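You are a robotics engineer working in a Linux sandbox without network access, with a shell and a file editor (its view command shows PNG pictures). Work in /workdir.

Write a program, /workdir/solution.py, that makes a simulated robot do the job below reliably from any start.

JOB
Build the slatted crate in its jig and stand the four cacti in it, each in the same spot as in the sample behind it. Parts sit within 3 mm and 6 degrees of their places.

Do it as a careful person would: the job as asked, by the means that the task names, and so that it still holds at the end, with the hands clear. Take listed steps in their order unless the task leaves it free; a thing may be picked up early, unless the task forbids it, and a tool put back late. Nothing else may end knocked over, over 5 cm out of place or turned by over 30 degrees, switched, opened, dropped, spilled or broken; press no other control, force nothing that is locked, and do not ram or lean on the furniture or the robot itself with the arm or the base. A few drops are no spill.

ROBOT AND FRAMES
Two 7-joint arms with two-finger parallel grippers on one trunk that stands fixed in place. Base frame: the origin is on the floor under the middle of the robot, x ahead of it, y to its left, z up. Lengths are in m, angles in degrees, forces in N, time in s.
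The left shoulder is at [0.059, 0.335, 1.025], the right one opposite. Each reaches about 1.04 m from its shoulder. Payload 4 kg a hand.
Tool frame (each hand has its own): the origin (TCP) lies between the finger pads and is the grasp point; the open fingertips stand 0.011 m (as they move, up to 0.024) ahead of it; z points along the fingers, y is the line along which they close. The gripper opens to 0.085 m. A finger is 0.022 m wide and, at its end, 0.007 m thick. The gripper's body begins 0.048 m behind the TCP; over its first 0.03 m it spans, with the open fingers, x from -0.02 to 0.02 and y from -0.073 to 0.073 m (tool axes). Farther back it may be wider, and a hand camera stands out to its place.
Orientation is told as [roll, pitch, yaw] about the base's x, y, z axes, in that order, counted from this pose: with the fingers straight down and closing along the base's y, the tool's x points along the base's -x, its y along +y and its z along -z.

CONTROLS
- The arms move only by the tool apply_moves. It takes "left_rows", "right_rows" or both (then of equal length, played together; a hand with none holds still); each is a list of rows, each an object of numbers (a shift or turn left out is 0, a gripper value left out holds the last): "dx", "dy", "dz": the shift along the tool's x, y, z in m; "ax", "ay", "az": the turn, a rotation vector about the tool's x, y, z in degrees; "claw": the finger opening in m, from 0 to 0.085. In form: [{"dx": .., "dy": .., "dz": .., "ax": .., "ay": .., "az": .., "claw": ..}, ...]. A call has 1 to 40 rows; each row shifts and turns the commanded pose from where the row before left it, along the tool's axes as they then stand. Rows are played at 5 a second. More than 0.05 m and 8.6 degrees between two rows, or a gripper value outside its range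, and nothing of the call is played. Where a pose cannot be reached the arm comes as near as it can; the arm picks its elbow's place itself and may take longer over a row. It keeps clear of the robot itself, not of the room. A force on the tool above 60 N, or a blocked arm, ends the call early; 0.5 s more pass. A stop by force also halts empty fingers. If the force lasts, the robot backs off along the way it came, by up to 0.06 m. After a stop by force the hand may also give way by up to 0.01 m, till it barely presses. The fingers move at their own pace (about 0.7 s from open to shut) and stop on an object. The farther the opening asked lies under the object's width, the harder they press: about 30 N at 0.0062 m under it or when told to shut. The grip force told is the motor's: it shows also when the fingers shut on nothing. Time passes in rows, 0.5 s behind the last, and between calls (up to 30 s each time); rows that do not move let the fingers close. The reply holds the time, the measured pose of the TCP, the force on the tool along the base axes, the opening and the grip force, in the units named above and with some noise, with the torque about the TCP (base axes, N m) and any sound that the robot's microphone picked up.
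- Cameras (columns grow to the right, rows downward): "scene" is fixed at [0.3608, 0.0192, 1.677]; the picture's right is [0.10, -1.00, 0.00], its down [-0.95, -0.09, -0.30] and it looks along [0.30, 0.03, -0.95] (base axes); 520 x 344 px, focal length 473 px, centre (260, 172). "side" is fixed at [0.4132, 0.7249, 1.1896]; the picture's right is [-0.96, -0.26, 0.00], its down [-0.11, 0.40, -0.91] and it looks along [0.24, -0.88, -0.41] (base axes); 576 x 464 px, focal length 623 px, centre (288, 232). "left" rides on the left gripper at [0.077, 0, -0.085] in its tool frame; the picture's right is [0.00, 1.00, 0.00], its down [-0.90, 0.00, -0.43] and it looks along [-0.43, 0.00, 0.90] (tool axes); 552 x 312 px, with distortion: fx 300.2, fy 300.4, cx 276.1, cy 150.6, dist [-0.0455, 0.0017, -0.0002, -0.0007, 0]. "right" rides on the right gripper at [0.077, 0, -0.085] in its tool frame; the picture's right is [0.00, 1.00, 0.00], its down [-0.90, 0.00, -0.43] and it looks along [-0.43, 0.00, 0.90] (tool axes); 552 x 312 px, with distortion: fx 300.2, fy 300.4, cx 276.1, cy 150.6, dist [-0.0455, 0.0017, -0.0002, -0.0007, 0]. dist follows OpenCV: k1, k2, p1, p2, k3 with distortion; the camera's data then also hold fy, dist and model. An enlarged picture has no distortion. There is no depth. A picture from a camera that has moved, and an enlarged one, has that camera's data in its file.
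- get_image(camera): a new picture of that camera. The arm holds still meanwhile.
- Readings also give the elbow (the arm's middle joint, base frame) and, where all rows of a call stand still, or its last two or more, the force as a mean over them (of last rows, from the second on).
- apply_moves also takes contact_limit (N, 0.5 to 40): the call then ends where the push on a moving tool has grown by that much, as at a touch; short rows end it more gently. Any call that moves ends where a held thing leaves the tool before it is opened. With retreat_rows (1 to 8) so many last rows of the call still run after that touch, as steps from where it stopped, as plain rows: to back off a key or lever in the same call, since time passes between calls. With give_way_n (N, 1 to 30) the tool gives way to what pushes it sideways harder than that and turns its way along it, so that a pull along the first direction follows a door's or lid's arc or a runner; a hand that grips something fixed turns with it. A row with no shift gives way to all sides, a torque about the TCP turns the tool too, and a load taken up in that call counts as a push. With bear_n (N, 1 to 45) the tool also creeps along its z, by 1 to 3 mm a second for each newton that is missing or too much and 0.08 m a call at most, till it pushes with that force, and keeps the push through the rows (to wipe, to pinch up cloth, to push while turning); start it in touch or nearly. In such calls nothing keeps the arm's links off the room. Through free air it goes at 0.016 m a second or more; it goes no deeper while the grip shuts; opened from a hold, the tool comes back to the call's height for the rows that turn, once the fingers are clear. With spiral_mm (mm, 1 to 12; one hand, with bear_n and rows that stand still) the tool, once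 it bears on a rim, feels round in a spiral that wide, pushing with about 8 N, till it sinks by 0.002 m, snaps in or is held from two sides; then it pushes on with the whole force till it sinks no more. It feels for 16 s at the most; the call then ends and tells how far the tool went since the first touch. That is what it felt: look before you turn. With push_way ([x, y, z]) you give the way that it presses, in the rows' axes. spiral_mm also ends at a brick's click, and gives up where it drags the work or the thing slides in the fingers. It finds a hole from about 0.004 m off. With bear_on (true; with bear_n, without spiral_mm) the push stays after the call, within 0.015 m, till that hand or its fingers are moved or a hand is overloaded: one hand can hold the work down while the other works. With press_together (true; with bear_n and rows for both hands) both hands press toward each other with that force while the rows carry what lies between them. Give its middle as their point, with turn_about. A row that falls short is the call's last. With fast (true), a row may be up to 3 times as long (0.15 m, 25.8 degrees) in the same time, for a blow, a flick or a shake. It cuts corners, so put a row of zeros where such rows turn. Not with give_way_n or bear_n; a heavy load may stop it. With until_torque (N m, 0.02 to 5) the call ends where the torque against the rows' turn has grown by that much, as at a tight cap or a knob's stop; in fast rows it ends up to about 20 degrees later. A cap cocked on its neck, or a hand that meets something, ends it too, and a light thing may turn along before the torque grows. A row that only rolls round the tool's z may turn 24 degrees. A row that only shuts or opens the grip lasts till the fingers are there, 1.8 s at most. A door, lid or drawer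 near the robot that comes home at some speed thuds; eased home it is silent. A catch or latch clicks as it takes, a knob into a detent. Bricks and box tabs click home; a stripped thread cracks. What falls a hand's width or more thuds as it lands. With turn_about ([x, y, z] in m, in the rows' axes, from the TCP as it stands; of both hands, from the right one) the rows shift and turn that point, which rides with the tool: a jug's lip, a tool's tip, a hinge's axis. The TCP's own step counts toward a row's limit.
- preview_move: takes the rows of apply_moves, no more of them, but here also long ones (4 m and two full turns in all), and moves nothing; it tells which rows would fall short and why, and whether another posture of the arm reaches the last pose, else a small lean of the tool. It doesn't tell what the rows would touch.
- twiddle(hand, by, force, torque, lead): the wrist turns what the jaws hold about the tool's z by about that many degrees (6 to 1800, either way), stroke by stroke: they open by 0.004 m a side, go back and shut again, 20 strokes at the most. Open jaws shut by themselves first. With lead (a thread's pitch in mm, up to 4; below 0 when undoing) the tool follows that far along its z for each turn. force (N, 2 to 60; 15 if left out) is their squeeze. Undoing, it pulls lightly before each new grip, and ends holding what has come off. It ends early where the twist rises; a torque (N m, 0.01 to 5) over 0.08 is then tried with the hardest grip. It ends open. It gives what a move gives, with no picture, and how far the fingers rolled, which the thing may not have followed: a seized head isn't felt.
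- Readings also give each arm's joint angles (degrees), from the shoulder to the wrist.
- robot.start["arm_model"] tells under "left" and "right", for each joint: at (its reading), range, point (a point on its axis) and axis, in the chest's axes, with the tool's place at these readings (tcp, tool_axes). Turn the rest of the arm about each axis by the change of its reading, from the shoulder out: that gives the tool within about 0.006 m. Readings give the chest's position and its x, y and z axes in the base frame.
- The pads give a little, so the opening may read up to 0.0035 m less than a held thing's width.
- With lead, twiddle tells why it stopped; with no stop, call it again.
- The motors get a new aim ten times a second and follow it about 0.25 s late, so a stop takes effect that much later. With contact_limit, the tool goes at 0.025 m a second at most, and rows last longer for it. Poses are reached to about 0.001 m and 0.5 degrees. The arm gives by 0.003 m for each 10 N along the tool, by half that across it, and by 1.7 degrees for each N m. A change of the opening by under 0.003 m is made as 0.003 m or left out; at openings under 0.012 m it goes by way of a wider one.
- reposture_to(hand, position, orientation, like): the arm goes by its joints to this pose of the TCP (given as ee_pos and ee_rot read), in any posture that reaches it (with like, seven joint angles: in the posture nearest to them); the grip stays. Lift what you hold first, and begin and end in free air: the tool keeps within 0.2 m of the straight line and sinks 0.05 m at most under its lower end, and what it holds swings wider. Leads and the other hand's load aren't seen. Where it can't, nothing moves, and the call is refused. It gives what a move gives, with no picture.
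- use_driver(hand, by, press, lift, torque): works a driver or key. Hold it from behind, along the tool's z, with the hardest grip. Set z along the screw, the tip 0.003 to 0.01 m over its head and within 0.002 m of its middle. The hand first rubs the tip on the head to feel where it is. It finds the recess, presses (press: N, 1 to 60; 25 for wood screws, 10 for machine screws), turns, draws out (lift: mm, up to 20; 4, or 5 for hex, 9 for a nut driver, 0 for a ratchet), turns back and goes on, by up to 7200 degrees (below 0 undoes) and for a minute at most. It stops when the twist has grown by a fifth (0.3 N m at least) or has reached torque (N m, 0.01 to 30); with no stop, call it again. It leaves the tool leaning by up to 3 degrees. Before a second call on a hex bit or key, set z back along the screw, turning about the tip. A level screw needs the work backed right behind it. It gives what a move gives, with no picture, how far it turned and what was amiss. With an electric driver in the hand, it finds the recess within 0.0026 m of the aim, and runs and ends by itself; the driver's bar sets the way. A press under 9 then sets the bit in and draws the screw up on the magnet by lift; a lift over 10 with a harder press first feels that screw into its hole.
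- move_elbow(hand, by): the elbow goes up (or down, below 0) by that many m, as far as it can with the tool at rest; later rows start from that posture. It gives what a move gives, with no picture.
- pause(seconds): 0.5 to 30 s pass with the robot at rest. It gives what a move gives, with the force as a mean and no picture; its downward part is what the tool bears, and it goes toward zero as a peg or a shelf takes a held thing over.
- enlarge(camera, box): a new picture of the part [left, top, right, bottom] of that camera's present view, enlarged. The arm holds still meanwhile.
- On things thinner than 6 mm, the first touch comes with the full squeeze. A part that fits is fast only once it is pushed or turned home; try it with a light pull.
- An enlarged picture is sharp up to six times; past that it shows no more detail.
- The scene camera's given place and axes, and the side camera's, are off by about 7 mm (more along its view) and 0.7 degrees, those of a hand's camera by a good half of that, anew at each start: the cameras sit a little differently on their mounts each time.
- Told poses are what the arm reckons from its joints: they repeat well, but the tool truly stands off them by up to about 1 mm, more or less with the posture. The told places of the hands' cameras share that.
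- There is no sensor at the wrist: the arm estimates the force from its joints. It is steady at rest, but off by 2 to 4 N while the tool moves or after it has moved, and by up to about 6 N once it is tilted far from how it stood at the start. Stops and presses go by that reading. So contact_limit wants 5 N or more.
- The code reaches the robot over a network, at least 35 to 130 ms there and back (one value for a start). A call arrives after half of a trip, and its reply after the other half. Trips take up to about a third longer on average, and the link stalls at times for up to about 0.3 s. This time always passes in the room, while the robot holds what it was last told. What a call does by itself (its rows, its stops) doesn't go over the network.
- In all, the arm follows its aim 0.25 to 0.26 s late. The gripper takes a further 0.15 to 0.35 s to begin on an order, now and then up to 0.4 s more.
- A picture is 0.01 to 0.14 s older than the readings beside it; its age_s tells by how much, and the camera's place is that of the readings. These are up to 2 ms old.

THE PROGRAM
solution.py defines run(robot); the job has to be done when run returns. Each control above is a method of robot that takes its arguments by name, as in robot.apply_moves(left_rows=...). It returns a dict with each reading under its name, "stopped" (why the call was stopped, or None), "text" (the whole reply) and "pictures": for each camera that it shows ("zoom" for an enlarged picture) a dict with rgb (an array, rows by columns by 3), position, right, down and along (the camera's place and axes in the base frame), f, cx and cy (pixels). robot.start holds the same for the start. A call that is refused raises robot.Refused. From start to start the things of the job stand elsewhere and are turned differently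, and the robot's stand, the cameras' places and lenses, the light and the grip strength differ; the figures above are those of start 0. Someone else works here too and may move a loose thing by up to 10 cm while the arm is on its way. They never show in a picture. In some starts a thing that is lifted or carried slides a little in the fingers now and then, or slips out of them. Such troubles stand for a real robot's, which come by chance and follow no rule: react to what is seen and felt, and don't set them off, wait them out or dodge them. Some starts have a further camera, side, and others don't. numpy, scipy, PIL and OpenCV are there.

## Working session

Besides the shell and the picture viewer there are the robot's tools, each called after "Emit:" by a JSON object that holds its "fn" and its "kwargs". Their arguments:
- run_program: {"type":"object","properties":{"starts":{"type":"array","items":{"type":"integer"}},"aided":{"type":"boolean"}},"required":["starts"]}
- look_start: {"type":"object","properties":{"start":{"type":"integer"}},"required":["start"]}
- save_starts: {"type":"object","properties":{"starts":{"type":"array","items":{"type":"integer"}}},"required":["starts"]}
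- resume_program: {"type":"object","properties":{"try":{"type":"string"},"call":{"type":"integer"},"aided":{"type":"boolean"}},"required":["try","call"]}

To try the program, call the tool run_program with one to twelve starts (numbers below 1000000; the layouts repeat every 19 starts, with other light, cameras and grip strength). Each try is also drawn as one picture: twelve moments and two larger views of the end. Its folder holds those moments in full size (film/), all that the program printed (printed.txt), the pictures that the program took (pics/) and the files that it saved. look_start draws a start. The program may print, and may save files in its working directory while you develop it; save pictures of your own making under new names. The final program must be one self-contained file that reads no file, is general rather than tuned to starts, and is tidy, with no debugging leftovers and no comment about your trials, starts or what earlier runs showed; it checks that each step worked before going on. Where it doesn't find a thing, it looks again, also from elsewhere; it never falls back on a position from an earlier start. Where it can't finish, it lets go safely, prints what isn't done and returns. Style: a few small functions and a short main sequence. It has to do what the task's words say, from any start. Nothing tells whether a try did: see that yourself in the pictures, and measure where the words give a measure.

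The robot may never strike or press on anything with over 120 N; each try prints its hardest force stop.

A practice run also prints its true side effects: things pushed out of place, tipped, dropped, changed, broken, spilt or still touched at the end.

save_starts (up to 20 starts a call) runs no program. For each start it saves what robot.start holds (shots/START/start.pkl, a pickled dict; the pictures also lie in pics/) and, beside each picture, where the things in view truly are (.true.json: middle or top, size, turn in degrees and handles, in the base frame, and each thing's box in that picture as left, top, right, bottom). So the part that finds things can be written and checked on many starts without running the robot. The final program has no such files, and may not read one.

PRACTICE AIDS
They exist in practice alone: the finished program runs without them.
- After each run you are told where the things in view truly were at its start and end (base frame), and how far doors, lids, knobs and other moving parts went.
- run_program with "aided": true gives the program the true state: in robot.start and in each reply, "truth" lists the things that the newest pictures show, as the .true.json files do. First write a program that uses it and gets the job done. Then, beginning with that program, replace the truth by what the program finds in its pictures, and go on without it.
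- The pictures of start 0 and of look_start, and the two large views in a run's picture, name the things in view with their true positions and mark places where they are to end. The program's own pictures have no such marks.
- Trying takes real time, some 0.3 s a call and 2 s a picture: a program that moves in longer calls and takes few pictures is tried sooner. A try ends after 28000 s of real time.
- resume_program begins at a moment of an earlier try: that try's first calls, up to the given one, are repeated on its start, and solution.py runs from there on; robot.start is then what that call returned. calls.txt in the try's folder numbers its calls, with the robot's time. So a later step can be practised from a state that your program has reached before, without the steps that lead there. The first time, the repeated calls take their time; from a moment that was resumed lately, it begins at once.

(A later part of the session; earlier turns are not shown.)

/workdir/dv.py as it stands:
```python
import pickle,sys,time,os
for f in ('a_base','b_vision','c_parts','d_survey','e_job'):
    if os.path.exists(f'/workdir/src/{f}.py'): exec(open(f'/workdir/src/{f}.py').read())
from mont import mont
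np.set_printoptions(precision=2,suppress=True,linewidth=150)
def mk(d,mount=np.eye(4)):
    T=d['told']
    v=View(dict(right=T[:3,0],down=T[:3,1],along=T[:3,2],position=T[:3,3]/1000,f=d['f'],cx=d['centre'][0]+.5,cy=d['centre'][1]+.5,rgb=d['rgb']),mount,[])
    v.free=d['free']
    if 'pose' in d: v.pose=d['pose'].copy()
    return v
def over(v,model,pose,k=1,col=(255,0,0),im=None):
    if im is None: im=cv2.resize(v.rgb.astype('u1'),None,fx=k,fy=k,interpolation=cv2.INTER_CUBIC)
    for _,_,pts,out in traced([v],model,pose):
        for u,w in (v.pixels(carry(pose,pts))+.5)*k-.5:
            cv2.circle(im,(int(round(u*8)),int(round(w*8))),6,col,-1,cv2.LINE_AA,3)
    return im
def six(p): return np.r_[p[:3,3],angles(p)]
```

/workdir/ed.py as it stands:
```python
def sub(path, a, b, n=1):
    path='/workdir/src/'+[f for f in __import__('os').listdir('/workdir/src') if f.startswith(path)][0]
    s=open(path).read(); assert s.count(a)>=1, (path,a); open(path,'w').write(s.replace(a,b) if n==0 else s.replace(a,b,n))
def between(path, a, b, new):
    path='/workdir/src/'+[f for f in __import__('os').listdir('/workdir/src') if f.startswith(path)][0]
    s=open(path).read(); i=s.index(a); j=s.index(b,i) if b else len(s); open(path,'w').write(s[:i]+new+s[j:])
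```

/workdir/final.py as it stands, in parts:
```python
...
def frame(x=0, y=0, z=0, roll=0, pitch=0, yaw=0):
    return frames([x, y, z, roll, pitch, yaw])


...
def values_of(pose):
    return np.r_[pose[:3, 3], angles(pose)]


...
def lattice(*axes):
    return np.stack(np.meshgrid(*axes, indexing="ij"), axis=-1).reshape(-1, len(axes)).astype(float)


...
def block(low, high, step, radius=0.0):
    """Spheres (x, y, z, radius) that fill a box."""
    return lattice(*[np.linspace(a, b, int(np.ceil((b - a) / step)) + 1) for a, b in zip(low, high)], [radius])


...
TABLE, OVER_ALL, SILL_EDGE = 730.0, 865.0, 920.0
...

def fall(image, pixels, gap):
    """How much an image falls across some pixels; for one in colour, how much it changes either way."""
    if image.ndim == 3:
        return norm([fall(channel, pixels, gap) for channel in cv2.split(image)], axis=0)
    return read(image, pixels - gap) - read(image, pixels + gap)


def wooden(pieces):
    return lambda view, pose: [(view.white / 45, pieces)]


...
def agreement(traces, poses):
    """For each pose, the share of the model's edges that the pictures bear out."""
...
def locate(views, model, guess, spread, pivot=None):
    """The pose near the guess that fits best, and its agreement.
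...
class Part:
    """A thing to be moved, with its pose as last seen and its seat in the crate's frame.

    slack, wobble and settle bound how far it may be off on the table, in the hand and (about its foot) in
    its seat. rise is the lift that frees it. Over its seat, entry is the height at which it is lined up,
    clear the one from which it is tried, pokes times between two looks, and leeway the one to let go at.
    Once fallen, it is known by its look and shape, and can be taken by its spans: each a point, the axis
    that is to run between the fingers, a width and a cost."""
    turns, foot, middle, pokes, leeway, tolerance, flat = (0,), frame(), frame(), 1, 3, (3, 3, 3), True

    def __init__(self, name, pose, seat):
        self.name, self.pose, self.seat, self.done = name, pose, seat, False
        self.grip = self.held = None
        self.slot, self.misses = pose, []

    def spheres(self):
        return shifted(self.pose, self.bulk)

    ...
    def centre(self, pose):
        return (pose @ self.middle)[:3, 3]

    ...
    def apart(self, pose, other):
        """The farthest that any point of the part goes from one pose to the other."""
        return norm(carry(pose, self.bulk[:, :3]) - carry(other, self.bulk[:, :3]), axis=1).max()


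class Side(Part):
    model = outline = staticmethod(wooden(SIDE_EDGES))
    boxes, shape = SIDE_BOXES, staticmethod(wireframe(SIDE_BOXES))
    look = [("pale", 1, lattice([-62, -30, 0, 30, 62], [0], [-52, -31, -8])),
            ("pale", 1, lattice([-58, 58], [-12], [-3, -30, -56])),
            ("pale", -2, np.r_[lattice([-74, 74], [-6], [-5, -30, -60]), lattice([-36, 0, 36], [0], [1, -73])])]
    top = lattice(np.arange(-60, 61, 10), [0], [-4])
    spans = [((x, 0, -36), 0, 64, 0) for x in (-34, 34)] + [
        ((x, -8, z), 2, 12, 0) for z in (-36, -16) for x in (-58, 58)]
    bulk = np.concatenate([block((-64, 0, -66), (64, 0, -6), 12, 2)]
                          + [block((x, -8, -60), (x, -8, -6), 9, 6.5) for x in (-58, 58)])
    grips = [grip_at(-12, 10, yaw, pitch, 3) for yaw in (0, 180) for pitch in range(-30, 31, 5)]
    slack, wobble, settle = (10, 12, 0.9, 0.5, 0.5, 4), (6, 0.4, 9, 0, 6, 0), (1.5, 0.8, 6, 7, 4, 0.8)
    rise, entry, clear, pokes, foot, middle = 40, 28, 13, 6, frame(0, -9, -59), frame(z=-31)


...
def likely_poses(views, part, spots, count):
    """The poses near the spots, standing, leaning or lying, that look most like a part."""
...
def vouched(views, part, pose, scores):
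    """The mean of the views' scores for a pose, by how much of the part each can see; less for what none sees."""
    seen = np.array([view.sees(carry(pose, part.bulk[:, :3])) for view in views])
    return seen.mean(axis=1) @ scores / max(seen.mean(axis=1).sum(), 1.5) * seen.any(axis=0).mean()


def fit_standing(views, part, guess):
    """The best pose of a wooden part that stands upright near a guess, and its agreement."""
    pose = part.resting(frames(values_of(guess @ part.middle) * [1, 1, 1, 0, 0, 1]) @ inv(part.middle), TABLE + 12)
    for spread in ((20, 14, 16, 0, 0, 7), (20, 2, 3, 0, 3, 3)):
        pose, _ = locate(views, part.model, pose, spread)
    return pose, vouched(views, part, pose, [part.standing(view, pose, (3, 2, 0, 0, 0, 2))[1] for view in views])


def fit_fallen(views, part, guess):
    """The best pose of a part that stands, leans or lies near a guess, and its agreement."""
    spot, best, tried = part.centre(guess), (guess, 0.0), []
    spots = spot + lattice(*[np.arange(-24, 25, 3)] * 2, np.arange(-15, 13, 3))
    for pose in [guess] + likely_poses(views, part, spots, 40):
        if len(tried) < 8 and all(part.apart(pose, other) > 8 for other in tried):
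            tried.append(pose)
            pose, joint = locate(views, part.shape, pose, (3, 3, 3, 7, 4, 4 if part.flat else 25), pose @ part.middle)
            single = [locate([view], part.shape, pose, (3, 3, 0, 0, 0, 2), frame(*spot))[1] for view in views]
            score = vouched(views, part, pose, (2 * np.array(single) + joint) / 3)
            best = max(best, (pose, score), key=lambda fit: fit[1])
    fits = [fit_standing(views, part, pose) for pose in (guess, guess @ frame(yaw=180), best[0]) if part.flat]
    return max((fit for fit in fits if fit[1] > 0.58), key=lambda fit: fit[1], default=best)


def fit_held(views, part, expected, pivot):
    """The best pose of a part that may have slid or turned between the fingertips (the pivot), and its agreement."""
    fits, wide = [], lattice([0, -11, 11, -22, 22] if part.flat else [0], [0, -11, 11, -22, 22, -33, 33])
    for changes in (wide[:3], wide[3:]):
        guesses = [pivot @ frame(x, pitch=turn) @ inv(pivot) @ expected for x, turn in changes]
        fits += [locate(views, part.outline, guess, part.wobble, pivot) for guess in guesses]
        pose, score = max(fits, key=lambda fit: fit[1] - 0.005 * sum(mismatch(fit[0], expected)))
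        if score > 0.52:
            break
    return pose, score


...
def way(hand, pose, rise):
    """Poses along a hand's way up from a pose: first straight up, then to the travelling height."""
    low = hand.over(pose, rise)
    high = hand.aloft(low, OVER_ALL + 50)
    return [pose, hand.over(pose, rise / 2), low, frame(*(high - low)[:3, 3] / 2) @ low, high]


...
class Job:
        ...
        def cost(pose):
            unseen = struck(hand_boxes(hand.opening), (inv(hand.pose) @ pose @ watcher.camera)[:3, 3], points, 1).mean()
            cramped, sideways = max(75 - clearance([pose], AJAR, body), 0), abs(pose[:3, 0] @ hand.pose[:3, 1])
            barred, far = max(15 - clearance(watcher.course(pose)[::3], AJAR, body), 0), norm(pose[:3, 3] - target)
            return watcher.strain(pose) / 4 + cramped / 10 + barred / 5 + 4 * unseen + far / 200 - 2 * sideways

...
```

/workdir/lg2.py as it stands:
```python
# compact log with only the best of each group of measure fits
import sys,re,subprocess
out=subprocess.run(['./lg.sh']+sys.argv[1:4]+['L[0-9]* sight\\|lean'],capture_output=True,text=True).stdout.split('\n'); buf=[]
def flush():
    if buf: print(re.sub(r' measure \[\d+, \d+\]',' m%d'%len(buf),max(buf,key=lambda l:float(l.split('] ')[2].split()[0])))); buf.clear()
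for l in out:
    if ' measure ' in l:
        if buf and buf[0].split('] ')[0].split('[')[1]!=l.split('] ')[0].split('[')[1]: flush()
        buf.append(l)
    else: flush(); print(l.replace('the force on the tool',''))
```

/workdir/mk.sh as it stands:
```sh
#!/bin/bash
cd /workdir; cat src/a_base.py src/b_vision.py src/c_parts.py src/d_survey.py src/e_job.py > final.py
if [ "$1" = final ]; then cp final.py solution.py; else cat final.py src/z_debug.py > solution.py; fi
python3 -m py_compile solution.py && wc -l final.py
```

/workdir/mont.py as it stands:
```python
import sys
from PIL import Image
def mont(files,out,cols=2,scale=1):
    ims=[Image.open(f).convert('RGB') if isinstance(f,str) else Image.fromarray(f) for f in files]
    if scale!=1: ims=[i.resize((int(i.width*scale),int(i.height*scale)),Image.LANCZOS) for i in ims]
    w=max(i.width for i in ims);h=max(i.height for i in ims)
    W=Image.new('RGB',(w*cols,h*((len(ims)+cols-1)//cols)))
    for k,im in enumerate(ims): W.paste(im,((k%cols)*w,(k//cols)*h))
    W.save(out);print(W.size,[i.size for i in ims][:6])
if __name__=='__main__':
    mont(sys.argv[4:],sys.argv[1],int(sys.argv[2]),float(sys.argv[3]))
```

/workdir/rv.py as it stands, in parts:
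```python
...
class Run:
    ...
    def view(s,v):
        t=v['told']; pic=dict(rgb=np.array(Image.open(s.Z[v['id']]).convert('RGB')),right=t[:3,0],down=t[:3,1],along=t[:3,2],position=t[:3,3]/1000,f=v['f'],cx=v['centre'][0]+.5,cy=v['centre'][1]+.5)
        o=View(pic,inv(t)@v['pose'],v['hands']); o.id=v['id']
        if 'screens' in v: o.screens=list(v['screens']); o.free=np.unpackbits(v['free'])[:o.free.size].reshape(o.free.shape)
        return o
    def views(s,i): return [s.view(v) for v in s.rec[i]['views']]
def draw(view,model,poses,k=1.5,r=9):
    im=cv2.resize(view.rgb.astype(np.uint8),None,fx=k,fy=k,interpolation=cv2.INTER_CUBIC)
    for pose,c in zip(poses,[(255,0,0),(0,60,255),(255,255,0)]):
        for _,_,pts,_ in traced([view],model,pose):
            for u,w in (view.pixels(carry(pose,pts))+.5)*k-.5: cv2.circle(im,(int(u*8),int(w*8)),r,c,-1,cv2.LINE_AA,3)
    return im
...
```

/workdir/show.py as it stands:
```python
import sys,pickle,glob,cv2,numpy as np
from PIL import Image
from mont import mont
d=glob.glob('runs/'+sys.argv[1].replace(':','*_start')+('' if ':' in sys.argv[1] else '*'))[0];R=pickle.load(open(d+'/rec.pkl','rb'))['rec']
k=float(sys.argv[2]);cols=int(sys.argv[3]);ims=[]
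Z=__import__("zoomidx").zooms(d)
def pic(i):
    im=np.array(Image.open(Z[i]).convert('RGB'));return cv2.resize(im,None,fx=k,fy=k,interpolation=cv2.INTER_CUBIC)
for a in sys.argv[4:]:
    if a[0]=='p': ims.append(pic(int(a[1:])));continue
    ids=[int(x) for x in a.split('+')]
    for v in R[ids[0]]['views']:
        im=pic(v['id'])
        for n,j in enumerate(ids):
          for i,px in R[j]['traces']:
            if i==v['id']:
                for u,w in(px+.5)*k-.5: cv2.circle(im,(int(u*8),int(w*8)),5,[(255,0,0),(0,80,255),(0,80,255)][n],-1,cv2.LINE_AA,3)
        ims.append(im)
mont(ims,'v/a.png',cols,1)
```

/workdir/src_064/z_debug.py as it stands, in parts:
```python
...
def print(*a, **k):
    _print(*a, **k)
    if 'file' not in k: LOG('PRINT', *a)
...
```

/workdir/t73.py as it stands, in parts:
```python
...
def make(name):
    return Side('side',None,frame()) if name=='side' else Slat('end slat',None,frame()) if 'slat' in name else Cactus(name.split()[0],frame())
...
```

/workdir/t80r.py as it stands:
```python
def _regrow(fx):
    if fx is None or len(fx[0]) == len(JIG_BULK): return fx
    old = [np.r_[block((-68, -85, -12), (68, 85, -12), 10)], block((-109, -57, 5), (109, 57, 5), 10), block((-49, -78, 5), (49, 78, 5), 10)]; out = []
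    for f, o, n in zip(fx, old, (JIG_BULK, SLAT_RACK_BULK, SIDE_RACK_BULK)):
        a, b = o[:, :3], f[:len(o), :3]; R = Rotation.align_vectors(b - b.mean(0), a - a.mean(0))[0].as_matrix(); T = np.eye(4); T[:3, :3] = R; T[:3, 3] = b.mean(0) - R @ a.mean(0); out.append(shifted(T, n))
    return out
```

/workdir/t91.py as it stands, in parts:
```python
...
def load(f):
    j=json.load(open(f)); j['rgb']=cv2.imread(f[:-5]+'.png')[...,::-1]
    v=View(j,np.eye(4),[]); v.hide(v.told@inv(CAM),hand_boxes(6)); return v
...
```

```bash
cd /workdir; python3 lg2.py 065:230 230 700 | cut -c1-260; cat t81.py; cat t80.py; cat t92.py
```

```text
 251 state 182 side
 251 plan side 1.2 right [0 5. -90.] [0 5. -270.1] 3 [628.3 9.3 806.9] 0.0s
 262 L3 look_ov [189] side d [0.4 1.6 0.1 0 0.1 0.1] 0.99 [733.5 -186.9 803.1 0 0.1 -89.9] true [726. -185. 769.] top 803 yaw -90.0 tilt 0
 266 #191 r 8 [732.8 -187.6 805.7] F [0.2, -1.1, 0.2] w 13.7 g 0.1 
 268 #192 r [732.9 -187.6 805.8] F [0.3, -1.0, 0.1] w 2.9 g 36.0 
 279 #196 r [642.3 -7.7 936.2] F [0.8, -2.2, 1.2] w 0.0 g 33.2 STOP24 the held thing left th
 279 PRINT side: it slipped out of the fingers
 279 state 196 side
 279 plan side 1.3 right [0 5.1 -89.9] [0 5. -270.1] 3 [628.3 9.3 806.9] 0.0s
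 288 L4 look_ov [201] side d [-2.2 3.1 0.1 0 0 -0.2] 0.11 [736.6 -184.7 803.2 0 0.1 -90. ] true [774. -185. 769.] top 803 yaw -90.0 tilt 0
 288 PRINT side: it is not where it was seen
 312 leads X0 [('crate side', [0.696, 0.006, 0.756], 90)]
 338 fallen fallen X1 side [779.8 -180.8 774.9] mid [782.1 -186. 771.4] tilt 0 true [774. -185. 769.] tilt 0 0.97
 388 fallen fallen X2 side [796.3 -178.8 749.7] mid [781.5 -185.8 770. ] tilt 0 true [774. -185. 769.] tilt 0 0.97
 436 fallen fallen X3 side [740. -3.2 731.2] mid [702.1 6.5 745.2] tilt 93 true [696. 6. 756.] tilt 90 0.49
 483 fallen fallen X4 side [701.8 2.7 750.4] mid [701.9 6.7 754.4] tilt 95 true [696. 6. 756.] tilt 90 0.52
 530 fallen fallen X5 side [715.8 5. 728.9] mid [713.4 4.8 728.9] tilt 128 true [696. 6. 756.] tilt 90 0.31
 570 #319 repos l [449.8 360.1 1044.5] F [0.2, -0.1, -0.5] w 5.1 g 0.1 
 579 fallen fallen X6 side [690.7 -1.7 772.7] mid [679.8 -19.4 778.7] tilt 56 true [696. 6. 756.] tilt 90 0.34
 579 state 324 side
 579 rescue left w 12 [662. 49.5 753.3 0 0 -132.8] meet [558.2 -115.3 926.7 -12.4 -46.5 -77.7] [618.7 -120.7 927.9 -47.7 -3. -178.1] 3.1s
 619 L5 look_ov [331] side d [-7.3 0.1 0 0 0 1.9] 0.42 [674.5 -16.7 751.8 -95. 3.2 139.1] true [696. 6. 756.] top 764 yaw 138.0 tilt 90
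 619 L6 look_ov [331] side d [-1.3 1. -1. -1.7 2.8 -0.3] 0.50 [673.1 -15.6 752.8 -91.8 2.1 139.1] true [696. 6. 756.] top 764 yaw 138.0 tilt 90
 619 rescue left w 12 [639.4 34.4 752.9 0 0 -130.9] meet [566.1 -97.4 933.3 -2. -46. -117.1] [618.7 -120.7 927.9 45.9 3.4 -23.4] 3.1s
 629 L7 look_ov [336] side d [1.1 1.7 0 0 0 -1.1] 0.43 [673.8 -13.6 752.8 -91.8 2.1 138. ] true [696. 6. 756.] top 764 yaw 138.0 tilt 90
 629 L8 look_ov [336] side d [-0.9 0.3 1.4 0 0.7 0.5] 0.48 [673.1 -13.5 754.5 -91.3 1.6 138.5] true [696. 6. 756.] top 764 yaw 138.0 tilt 90
 636 #338 l 8 [641.5 35.2 786.9] F [-0.3, -0.6, 1.1] w 23.2 g 0.1 STOP21  
 638 #340 l [641.4 35.1 786.9] F [0.0, -1.3, 0.7] w 4.4 g 0.0 
 640 #341 l [641.4 35.2 786.8] F [-0.6, -0.7, 2.9] w 23.6 g 0.1 
 643 #343 l [641.3 35.4 788.6] F [-0.1, -1.1, -0.4] w 2.9 g 0.0 
 644 #344 l [641.3 35.4 788.6] F [-0.1, -1.0, -0.4] w 22.8 g 0.0 
 646 PRINT side: the fingers did not get hold of it
 646 real time 551

# draw recorded fallen fits: t81.py run:start X...
from t73 import *
r=Run(sys.argv[1]); X=pickle.load(open(r.d+'/rec.pkl','rb'))['extra']; ims=[]
for i in sys.argv[2:]:
    e=X[int(i)]; part=make(e['name'])
    for v in e['views']:
        v=r.view(v); v.rgb=v.rgb*(0.6+0.4*v.free[...,None]); ims.append(draw(v,part.shape,[e['pose']],1.1,9))
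mont(ims,'v/a.png',3,1)
# why is there no rescue?  t80.py run:start X(leads with state) X(fit)
from t73 import *
def job_of(blob):
    st=pickle.loads(blob); job=Job.__new__(Job); job.hands=[]
    for d in st['hands']:
        h=Hand.__new__(Hand); h.__dict__.update(d); h.load=None; job.hands.append(h)
    job.hands[0].other,job.hands[1].other=job.hands[::-1]
    job.crate,job.sample,job.fixtures,job.parts=st['crate'],st['sample'],st['fixtures'],[]
    for cls,name,pose,seat,done in st['parts']:
        p=Cactus(name.split()[0],seat) if cls=='Cactus' else globals()[cls](name,pose,seat); p.pose,p.done=pose,done; job.parts.append(p)
    return job
if __name__=='__main__':
    r=Run(sys.argv[1]); X=pickle.load(open(r.d+'/rec.pkl','rb'))['extra']; job=job_of(X[int(sys.argv[2])]['state']); e=X[int(sys.argv[3])]
    part=[p for p in job.parts if p.name==e['name'] and not p.done][0]; part.pose=part.resting(e['pose']); print(six(part.pose),six(job.crate))
    sp=job.obstacles([part]); fx=np.concatenate(job.fixtures); rows=[]
    for hand,hold in itertools.product(job.hands,part.fallen_grips()):
        pose=raised(part.pose@hold.pose,LANDING)
        rows.append((hand.name,hold.width,six(pose),clearance([pose],hold.wide,part.spheres()),hand.strain(pose),clearance(way(hand,pose,30),hold.wide,sp),clearance(way(hand,pose,30),hold.wide,fx)))
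    rows=[x for x in rows if x[4]<np.inf]
    for w in {x[1] for x in rows}:
        for x in sorted([x for x in rows if x[1]==w],key=lambda x:-min(x[3]+2,x[5],x[6]))[:6]: print(x[0],x[1],x[2],np.array(x[3:]))
from t80 import *
run,i,j=sys.argv[1].split('/'); r=Run(run); X=pickle.load(open(r.d+'/rec.pkl','rb'))['extra']; job=job_of(X[int(i)]['state']); e=X[int(j)]
part=[p for p in job.parts if p.name==e['name'] and not p.done][0]; part.pose=part.resting(e['pose'])
exec(open("t80r.py").read()); job.fixtures=_regrow(job.fixtures)
place=carry(job.crate,[(-60,-130,180)])[0]; spheres=job.obstacles([part])
for hand,hold in best_holds(job.hands,part,np.concatenate([spheres]+job.fixtures))[:30]:
    G=list(passing_grips(hand,part,hold,place))
    body = shifted(raised(hold.pose, 2 * TABLE), hand_bulk(hold.wide, 7))
    gaps=[clearance([raised(g.pose, 2 * TABLE + by) for by in (0, 25, 60)], g.width+22, body) for g in part.grips]
    plan=best_plan([hand.other], part, G, job.seats(part), spheres, handed=True)
    print(hand.name,hold.width,'%.1f'%hold.cost,np.round(six(part.pose@hold.pose)),np.round(hold.pose[:3,3]),'gap %.1f'%max(gaps),len(G),'%.1f'%min([g.cost for g in G],default=99), plan and '%.1f'%plan.cost)
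```

```bash
cd /workdir && cat t73.py | head -50; python3 t81.py 065:230 3 4; cp v/a.png v/b.png; python3 show.py 065:230 1.5 2 6 8
```

```text
# offline cases for fallen parts: name, views, before views (or None), truth entry
from rv import *
def cases(only=None):
    out=[]
    for run in ['023:3','024:1','024:16','026:7','039:110','040:33']+[l.strip() for l in open('fallen_runs.txt')]:
        r=Run(run); X=pickle.load(open(r.d+'/rec.pkl','rb'))['extra']; prev=[]
        for i,e in enumerate(X):
            key=e['name'].split()[0] if 'cactus' in e['name'] else e['name']
            T=[x for x in e['truth'] if key in x['name']]
            new=[x for x in T if all(norm(np.subtract(x['centre'],y['centre']))>0.004 for y in prev)]
            prev=prev+e['truth'] if run[:3] in('023','040') else []
            if 'place' in e: near=e['place']
            elif 'spot' in e: near=e['spot']
            else: near=e['crate'][:3,3]
            if not (new or T): continue
            t=min(new or T,key=lambda x:norm(1000*np.array(x['centre'][:2])-near[:2]))
            if run=='024:16': t=max(T,key=lambda x:x['tilt'])
            if run=='039:110' and i>0: continue
            if run=='040:33' and i==0: t=dict(centre=[.685,-.023,.753],tilt=0,yaw=-77)
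            tag='%s/%d'%(run,i)
            if only and not any(tag.startswith(o) for o in only): continue
            out.append((tag,e['name'],r,e.get('zoom',e['views']),e.get('before'),t))
    return out
def make(name):
    return Side('side',None,frame()) if name=='side' else Slat('end slat',None,frame()) if 'slat' in name else Cactus(name.split()[0],frame())
def centre(part,pose):
    return carry(pose,[(0,-6.5,-34)] if isinstance(part,Side) else [(0,0,0)] if part.flat else [(0,0,(part.bulk[:,2]+part.bulk[:,3]).max()/2)])[0]
if __name__=='__main__':
    ims=[]
    for tag,name,r,vs,bs,t in cases(sys.argv[1:]):
        part=make(name); views=[r.view(v) for v in vs]; c=1000*np.array(t['centre']); t0=time.time()
        if bs: views=[v.since(r.view(b)) for v,b in zip(views,bs)]
        pose,score=fit_fallen(views,part,c+(7,-6,3))
        if pose is None: print(tag,name,'none'); continue
        part.pose=pose
        print('%-10s %-6s err %s tilt %3.0f/%3.0f yaw %4.0f/%4.0f score %.2f %.0fs'%(tag,name[:6],np.round(centre(part,pose)-c),part.tilt,t['tilt'],angles(pose)[2],t['yaw'],score,time.time()-t0),flush=True)
        for v in views:
            im=draw(v,part.shape,[pose],1,4); q=v.pixels(c[None])[0].astype(int)+200
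            ims.append(cv2.copyMakeBorder(im,200,200,200,200,0)[q[1]-100:q[1]+100,q[0]-120:q[0]+120])
    mont(ims,'v/a.png',8,1)
(1821, 692) [(607, 346), (607, 346), (607, 346), (607, 346), (607, 346), (607, 346)]
(1656, 472) [(828, 472), (828, 472)]
```

View /workdir/v/b.png

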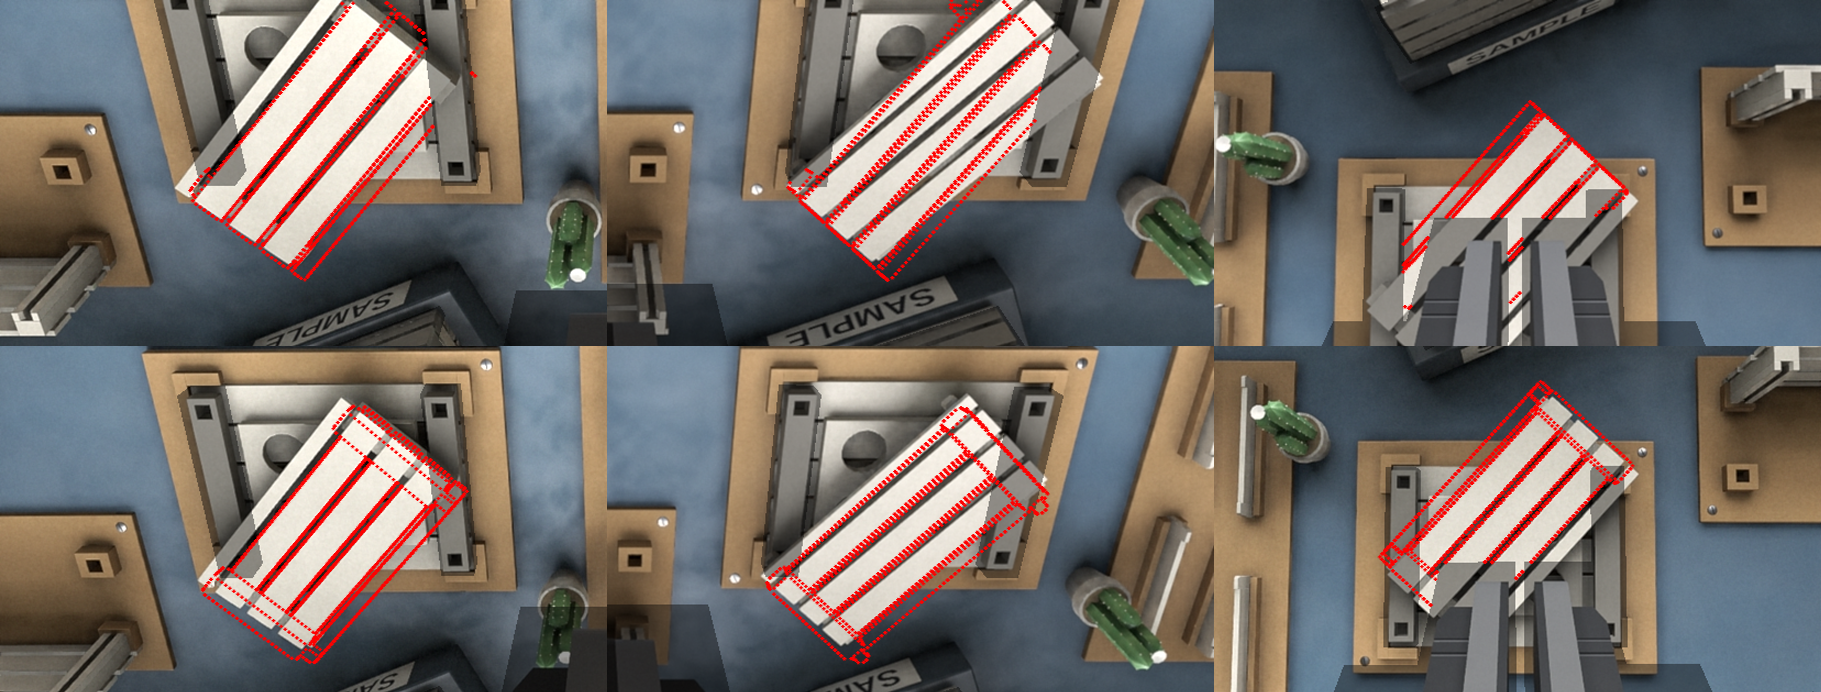

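View /workdir/v/a.png

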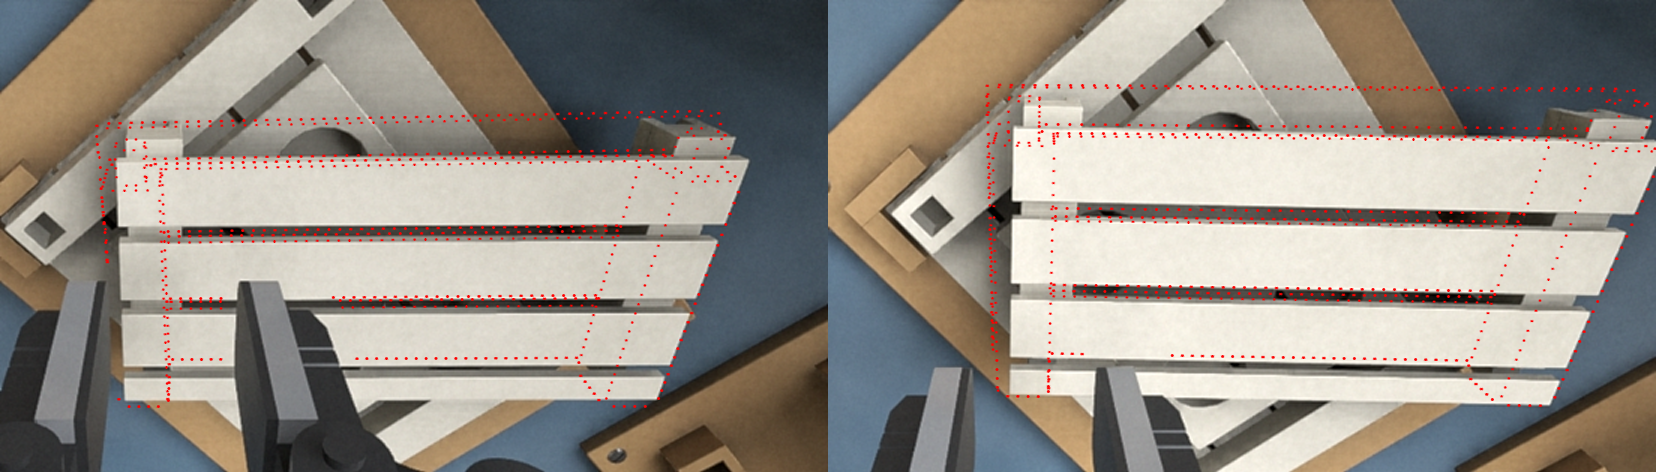

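```bash
cd /workdir && cat rv.py; python3 - <<'E'
import glob,pickle,numpy as np
for d in sorted(glob.glob('runs/0[4-6]*')):
    try: X=pickle.load(open(d+'/rec.pkl','rb')).get('extra',[])
    except Exception as e: continue
    out=[]
    for i,e in enumerate(X):
        if e['name']=='side' and e.get('how')=='fit_fallen' and e.get('truth') and 'guess' in e:
            T=[x for x in e['truth'] if 'crate side' in x['name']]
            if not T: continue
            t=min(T,key=lambda x:np.linalg.norm(1000*np.array(x['centre'])-e['spot']))
            if np.linalg.norm(1000*np.array(t['centre'])-e['spot'])<55: out.append((i,tuple(int(1000*c) for c in t['centre']),t['tilt']))
    if out: print(d[5:],out)
E
```

```text
# rebuild views of a recorded run for offline tests
import glob,pickle,numpy as np,cv2
from PIL import Image
from dv import *
class Run:
    def __init__(s,name):
        s.d=glob.glob('runs/'+name.replace(':','*_start'))[0]; D=pickle.load(open(s.d+'/rec.pkl','rb')); s.rec=D['rec']; s.fits=D['fits']
        s.Z=__import__("zoomidx").zooms(s.d)
    def view(s,v):
        t=v['told']; pic=dict(rgb=np.array(Image.open(s.Z[v['id']]).convert('RGB')),right=t[:3,0],down=t[:3,1],along=t[:3,2],position=t[:3,3]/1000,f=v['f'],cx=v['centre'][0]+.5,cy=v['centre'][1]+.5)
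        o=View(pic,inv(t)@v['pose'],v['hands']); o.id=v['id']
        if 'screens' in v: o.screens=list(v['screens']); o.free=np.unpackbits(v['free'])[:o.free.size].reshape(o.free.shape)
        return o
    def views(s,i): return [s.view(v) for v in s.rec[i]['views']]
def draw(view,model,poses,k=1.5,r=9):
    im=cv2.resize(view.rgb.astype(np.uint8),None,fx=k,fy=k,interpolation=cv2.INTER_CUBIC)
    for pose,c in zip(poses,[(255,0,0),(0,60,255),(255,255,0)]):
        for _,_,pts,_ in traced([view],model,pose):
            for u,w in (view.pixels(carry(pose,pts))+.5)*k-.5: cv2.circle(im,(int(u*8),int(w*8)),r,c,-1,cv2.LINE_AA,3)
    return im
def six(p): return np.round(np.r_[p[:3,3],angles(p)],1)
import json
def raw(r,i,ref):
    """view of zoom id i, taken by the same hand as the recorded view ref (k: 0 left, 1 right)"""
    v,k=ref; J=json.load(open(r.Z[i][:-4]+'.json')); J['rgb']=np.array(Image.open(r.Z[i]).convert('RGB'))
    o=View(J,inv(v['told'])@v['pose'],[]); cam=inv(v['hands'][0][0])@v['told']
    o=View(J,inv(v['told'])@v['pose'],[(o.told@inv(cam),6)]); o.id=i; return o
def sample_views(r):
    ids=sorted(r.Z); R=[R for R in r.rec[:6] if R['name']=='marks' and R['spread'][0]==14][-1]
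    k=ids.index(R['views'][1]['id'])
    return [raw(r,ids[k+1+j],(R['views'][j],j)) for j in (0,1)]
041_start40 [(1, (722, 10, 773), 0)]
041_start41 [(1, (757, 42, 761), 76), (3, (757, 42, 761), 76)]
044_start42 [(1, (752, -212, 767), 34), (3, (752, -212, 767), 34), (5, (752, -212, 767), 34), (7, (752, -212, 767), 34), (9, (752, -212, 767), 34), (11, (752, -212, 767), 34), (12, (752, -212, 767), 34), (14, (752, -212, 767), 34), (16, (752, -212, 767), 34), (18, (752, -212, 767), 34), (20, (752, -212, 767), 34), (22, (752, -212, 767), 34), (24, (752, -212, 767), 34), (25, (752, -212, 767), 34), (27, (752, -212, 767), 34), (28, (752, -212, 767), 34), (29, (777, -235, 770), 6), (31, (752, -212, 767), 34), (32, (752, -212, 767), 34), (33, (752, -212, 767), 34), (36, (752, -212, 767), 34), (37, (777, -235, 770), 6), (39, (752, -212, 767), 34), (40, (752, -212, 767), 34), (41, (777, -235, 770), 6), (44, (752, -212, 767), 34), (45, (752, -212, 767), 34), (46, (777, -235, 770), 6), (49, (752, -212, 767), 34), (50, (752, -212, 767), 34), (51, (777, -235, 770), 6), (53, (752, -212, 767), 34), (54, (752, -212, 767), 34), (55, (752, -212, 767), 34), (58, (752, -212, 767), 34), (59, (752, -212, 767), 34), (60, (777, -235, 770), 6), (64, (752, -212, 767), 34), (65, (752, -212, 767), 34), (66, (752, -212, 767), 34), (71, (752, -212, 767), 34), (72, (752, -212, 767), 34), (74, (752, -212, 767), 34), (75, (752, -212, 767), 34), (76, (777, -235, 770), 6)]
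044_start43 [(1, (821, -112, 741), 95), (3, (821, -112, 741), 95), (5, (821, -112, 741), 95), (7, (821, -112, 741), 95), (9, (821, -112, 741), 95), (11, (821, -112, 741), 95), (13, (821, -112, 741), 95), (15, (821, -112, 741), 95), (17, (821, -112, 741), 95), (19, (821, -112, 741), 95), (21, (821, -112, 741), 95)]
045_start42 [(1, (752, -212, 767), 34)]
046_start43 [(1, (821, -112, 741), 95)]
047_start49 [(1, (704, -286, 741), 90)]
053_start55 [(1, (774, -185, 769), 0), (2, (774, -185, 769), 0), (4, (663, -21, 751), 86)]
065_start230 [(1, (774, -185, 769), 0), (2, (774, -185, 769), 0), (3, (696, 6, 756), 90), (4, (696, 6, 756), 90), (5, (696, 6, 756), 90), (6, (696, 6, 756), 90)]
```

```bash
cd /workdir && cat dv.py | head -20 && python3 - <<'E'
from ed import *
between('d','def fit_fallen(','def fit_held(','''def fit_lying(views, part, guess):
    """The best pose of a part close to a guess, and its agreement; the views need not quite agree on where it is."""
    pose, joint = locate(views, part.shape, guess, (3, 3, 3, 7, 4, 4 if part.flat else 25), guess @ part.middle)
    single = [locate([view], part.shape, pose, (3, 3, 0, 0, 0, 2), frame(*part.centre(pose)))[1] for view in views]
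    return pose, vouched(views, part, pose, (2 * np.array(single) + joint) / 3)


def fit_fallen(views, part, guess):
    """The best pose of a part that stands, leans or lies near a guess, and its agreement."""
    spots, tried = part.centre(guess) + lattice(*[np.arange(-24, 25, 3)] * 2, np.arange(-15, 13, 3)), []
    for pose in [guess] + likely_poses(views, part, spots, 40):
        if len(tried) < 8 and all(part.apart(pose, other) > 8 for other in tried):
            tried.append(pose)
    best = max((fit_lying(views, part, pose) for pose in tried), key=lambda fit: fit[1])
    fits = [fit_standing(views, part, pose) for pose in (guess, guess @ frame(yaw=180), best[0]) if part.flat]
    if any(score > 0.58 for _, score in fits):
        return max(fits, key=lambda fit: fit[1])
    for flip in part.flips * 2:
        rough, _ = locate(views, part.shape, best[0] @ flip, (12, 15, 21, 0, 0, 0))
        best = max(best, fit_lying(views, part, rough), key=lambda fit: fit[1])
    return best


''')
sub('c','''    that is to run between the fingers, a width and a cost."""
    turns, foot, middle, pokes, leeway, tolerance, flat = (0,), frame(), frame(), 1, 3, (3, 3, 3), True
''','''    that is to run between the fingers, a width and a cost. Its flips turn it into poses that look much the same."""
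    turns, foot, middle, pokes, leeway, tolerance, flat = (0,), frame(), frame(), 1, 3, (3, 3, 3), True
    flips = []
''')
sub('c','''    bulk = np.concatenate([block((-64, 0, -66)''','''    flips = [frame(), frame(z=-80.6, pitch=180), frame(yaw=180), frame(z=-80.6, roll=180)]
    bulk = np.concatenate([block((-64, 0, -66)''')
E
./mk.sh; cat > t100.py <<'E'
from t73 import *
import final as F
C=[('065:230',3),('065:230',4),('065:230',5),('065:230',6),('053:55',4),('047:49',1),('046:43',1),('045:42',1),('041:41',1)]
ims=[]
for run,i in C:
    r=Run(run); e=pickle.load(open(r.d+'/rec.pkl','rb'))['extra'][i]; part=make('side'); views=[r.view(v) for v in e['views']]
    t=min([x for x in e['truth'] if 'crate side' in x['name']],key=lambda x:norm(1000*np.array(x['centre'])-e['spot'])); t0=time.time()
    pose,score=fit_fallen(views,part,e['guess']); part.pose=pose
    print(run,i,'old',np.round(centre(part,e['pose'])-1000*np.array(t['centre'])),'new',np.round(centre(part,pose)-1000*np.array(t['centre'])),six(pose)[3:],t['yaw'],t['tilt'],'%.2f %.0fs'%(score,time.time()-t0),flush=True)
    ims.append(draw(views[0],part.shape,[pose],1,7))
mont(ims,'v/a.png',3,1)
E
time python3 t100.py
```

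```text
import pickle,sys,time,os
for f in ('a_base','b_vision','c_parts','d_survey','e_job'):
    if os.path.exists(f'/workdir/src/{f}.py'): exec(open(f'/workdir/src/{f}.py').read())
from mont import mont
np.set_printoptions(precision=2,suppress=True,linewidth=150)
def mk(d,mount=np.eye(4)):
    T=d['told']
    v=View(dict(right=T[:3,0],down=T[:3,1],along=T[:3,2],position=T[:3,3]/1000,f=d['f'],cx=d['centre'][0]+.5,cy=d['centre'][1]+.5,rgb=d['rgb']),mount,[])
    v.free=d['free']
    if 'pose' in d: v.pose=d['pose'].copy()
    return v
def over(v,model,pose,k=1,col=(255,0,0),im=None):
    if im is None: im=cv2.resize(v.rgb.astype('u1'),None,fx=k,fy=k,interpolation=cv2.INTER_CUBIC)
    for _,_,pts,out in traced([v],model,pose):
        for u,w in (v.pixels(carry(pose,pts))+.5)*k-.5:
            cv2.circle(im,(int(round(u*8)),int(round(w*8))),6,col,-1,cv2.LINE_AA,3)
    return im
def six(p): return np.r_[p[:3,3],angles(p)]
1662 final.py
065:230 3 old [ 10.   2. -17.] new [  5.  -3. -17.] [ 90.   19.6 136.6] 138.0 90 0.57 50s
065:230 4 old [7. 3. 5.] new [ 2. -0. -2.] [ 86.5   0.7 137.4] 138.0 90 0.77 52s
065:230 5 old [ 24.   2. -28.] new [-13. -12.  14.] [-84.2  -4.8  -2.7] 138.0 90 0.32 51s
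065:230 6 old [-15. -24.  16.] new [-6.  2. 22.] [105.8  -0.  137.7] 138.0 90 0.64 47s
053:55 4 old [-1.  1.  2.] new [-1.  1.  1.] [ 85.6   8.5 158.6] 158.0 86 0.77 50s
047:49 1 old [-0.  0. -1.] new [-0.  0. -1.] [  90.     2.7 -118.2] -118.0 90 0.94 52s
046:43 1 old [0. 1. 0.] new [0. 1. 0.] [-94.6   0.7 -84.4] -85.0 95 0.86 52s
045:42 1 old [-2. -1.  4.] new [-2. -1.  4.] [-33.6  -0.1 -82.4] -82.0 34 0.80 50s
041:41 1 old [  1.  -2. -11.] new [ 0. -0. -2.] [-76.7  -4.9 -93. ] -93.0 76 0.85 35s
(1656, 945) [(552, 315), (552, 315), (552, 315), (552, 315), (552, 315), (552, 315)]
real	7m20.272s
user	8m17.960s
sys	0m0.556s
```

```bash
cd /workdir && python3 - <<'E'
from ed import *
between('b','def fall(','def wooden(','''def fall(image, pixels, gap):
    """How much an image falls across a table of pixels; for one in colour, how much it changes either way."""
    inner, outer = (cv2.remap(image, np.float32(pixels + by), None, cv2.INTER_LINEAR) for by in (-gap, gap))
    return norm(inner - outer, axis=2) if image.ndim == 3 else inner - outer


''')
sub('d','''    for flip in part.flips * 2:
        rough, _ = locate(views, part.shape, best[0] @ flip, (12, 15, 21, 0, 0, 0))
        best = max(best, fit_lying(views, part, rough), key=lambda fit: fit[1])
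    return best
''','''    for level, flip in itertools.product((True, False), part.flips):
        x, y, _, roll, _, yaw = values_of(best[0] @ part.middle)
        pose = frame(x, y, TABLE + 18, 90 * np.sign(roll), 0, yaw) @ inv(part.middle) if level else best[0]
        rough, _ = locate(views, part.shape, pose @ flip, (10, 16, 21, 0, 0, 0))
        best = max(best, fit_lying(views, part, rough), key=lambda fit: fit[1])
    return best
''')
E
./mk.sh; cat > t100.py <<'E'
from t73 import *
cv2.setNumThreads(1)
C=[('065:230',3),('065:230',4),('065:230',5),('065:230',6),('053:55',4),('041:41',1)][int(sys.argv[1])::2]
for run,i in C:
    r=Run(run); e=pickle.load(open(r.d+'/rec.pkl','rb'))['extra'][i]; part=make('side'); views=[r.view(v) for v in e['views']]
    t=min([x for x in e['truth'] if 'crate side' in x['name']],key=lambda x:norm(1000*np.array(x['centre'])-e['spot'])); t0=time.time()
    pose,score=fit_fallen(views,part,e['guess']); part.pose=pose
    print(run,i,'old',np.round(centre(part,e['pose'])-1000*np.array(t['centre'])),'new',np.round(centre(part,pose)-1000*np.array(t['centre'])),six(pose)[3:],t['yaw'],t['tilt'],'%.2f %.0fs'%(score,time.time()-t0),flush=True)
E
export OMP_NUM_THREADS=1 OPENBLAS_NUM_THREADS=1; (timeout 150 python3 t100.py 0 & timeout 150 python3 t100.py 1; wait); grep -h "look_ov" runs/045*/log.txt runs/046*/log.txt runs/047*/log.txt runs/053*/log.txt | grep -v "tilt 0" | grep " side " | cut -c1-170 | head -20
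```

```text
1663 final.py
065:230 4 old [7. 3. 5.] new [ 2. -1. -4.] [ 89.2   0.3 137.4] 138.0 90 0.77 26s
065:230 3 old [ 10.   2. -17.] new [ 2. -1. -3.] [ 89.1   0.3 137.4] 138.0 90 0.74 27s
065:230 5 old [ 24.   2. -28.] new [ 21.   5. -19.] [ 38.8  32.9 119. ] 138.0 90 0.40 27s
065:230 6 old [-15. -24.  16.] new [ 2. -1. -3.] [ 89.1   0.2 137.5] 138.0 90 0.79 28s
041:41 1 old [  1.  -2. -11.] new [ 0. -0. -2.] [-76.6  -4.9 -93.1] -93.0 76 0.85 21s
053:55 4 old [-1.  1.  2.] new [-1.  0.  0.] [ 86.5   8.3 158.6] 158.0 86 0.76 29s
  283   L0 look_ov [208] side d [-4.   6.1 -0.2  0.   0.1  2.2] 0.25 [ 738.4 -231.   803.     0.     0.1  -87.9] true [ 752. -212.  767.] top 800 yaw -82.0 tilt 34
  367   L1 look_ov [250] side d [ 3.   1.6 -0.  -0.   0.   0.1] 0.73 [ 776.8 -207.9  795.6  -33.3   -0.1  -82.3] true [ 752. -212.  767.] top 800 yaw -82.0 tilt 34
  367   L2 look_ov [250] side d [-0.9 -0.3 -1.8 -0.2  0.7 -0.1] 0.75 [ 776.2 -208.1  793.6  -34.1   -0.2  -82.3] true [ 752. -212.  767.] top 800 yaw -82.0 tilt 34
  469   L14 look_ov [308] side d [-1.1  4.7  0.2 -0.  -0.  -0.1] 0.99 [ 785.7 -234.9  803.2   -0.    -0.   -90.3] true [ 777. -235.  770.] top 804 yaw -90.0 tilt 6
  372   L0 look_ov [258] side d [ 2.5  7.1 -0.   0.  -0.   3. ] 0.57 [ 788.5 -137.2  802.6    0.     0.1  -86.7] true [ 821. -112.  741.] top 752 yaw -85.0 tilt 95
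  458   L1 look_ov [303] side d [ 0.1  0.2 -0.   0.   0.  -0.4] 0.95 [ 854.6 -107.7  733.7  -94.2    1.9  -84.6] true [ 821. -112.  741.] top 752 yaw -85.0 tilt 95
  458   L2 look_ov [303] side d [-0.2 -0.3 -1.5 -1.1  0.6  0.1] 0.96 [ 854.4 -107.9  731.9  -94.9    0.9  -84.5] true [ 821. -112.  741.] top 752 yaw -85.0 tilt 95
  348   L5 look_ov [231] side d [-0.8 -0.6  0.  -0.  -0.   0.1] 0.98 [ 673.  -270.4  747.1   89.9    2.5 -118.2] true [ 704. -286.  741.] top 752 yaw -118.0 tilt 90
  348   L6 look_ov [231] side d [ 0.1  0.3  0.7 -0.5 -1.  -0. ] 0.98 [ 673.2 -270.1  747.1   91.     2.5 -118.1] true [ 704. -286.  741.] top 752 yaw -118.0 tilt 90
  526   L5 look_ov [283] side d [ 2.  -0.9  0.  -0.   0.   0.3] 0.66 [674.4  10.4 762.8  83.5   7.9 158.9] true [663. -21. 751.] top 769 yaw 158.0 tilt 86
  526   L6 look_ov [283] side d [-0.3  0.3 -0.4 -1.7  1.8 -0.3] 0.66 [674.3  10.7 761.1  85.7   6.8 158.9] true [663. -21. 751.] top 769 yaw 158.0 tilt 86
```

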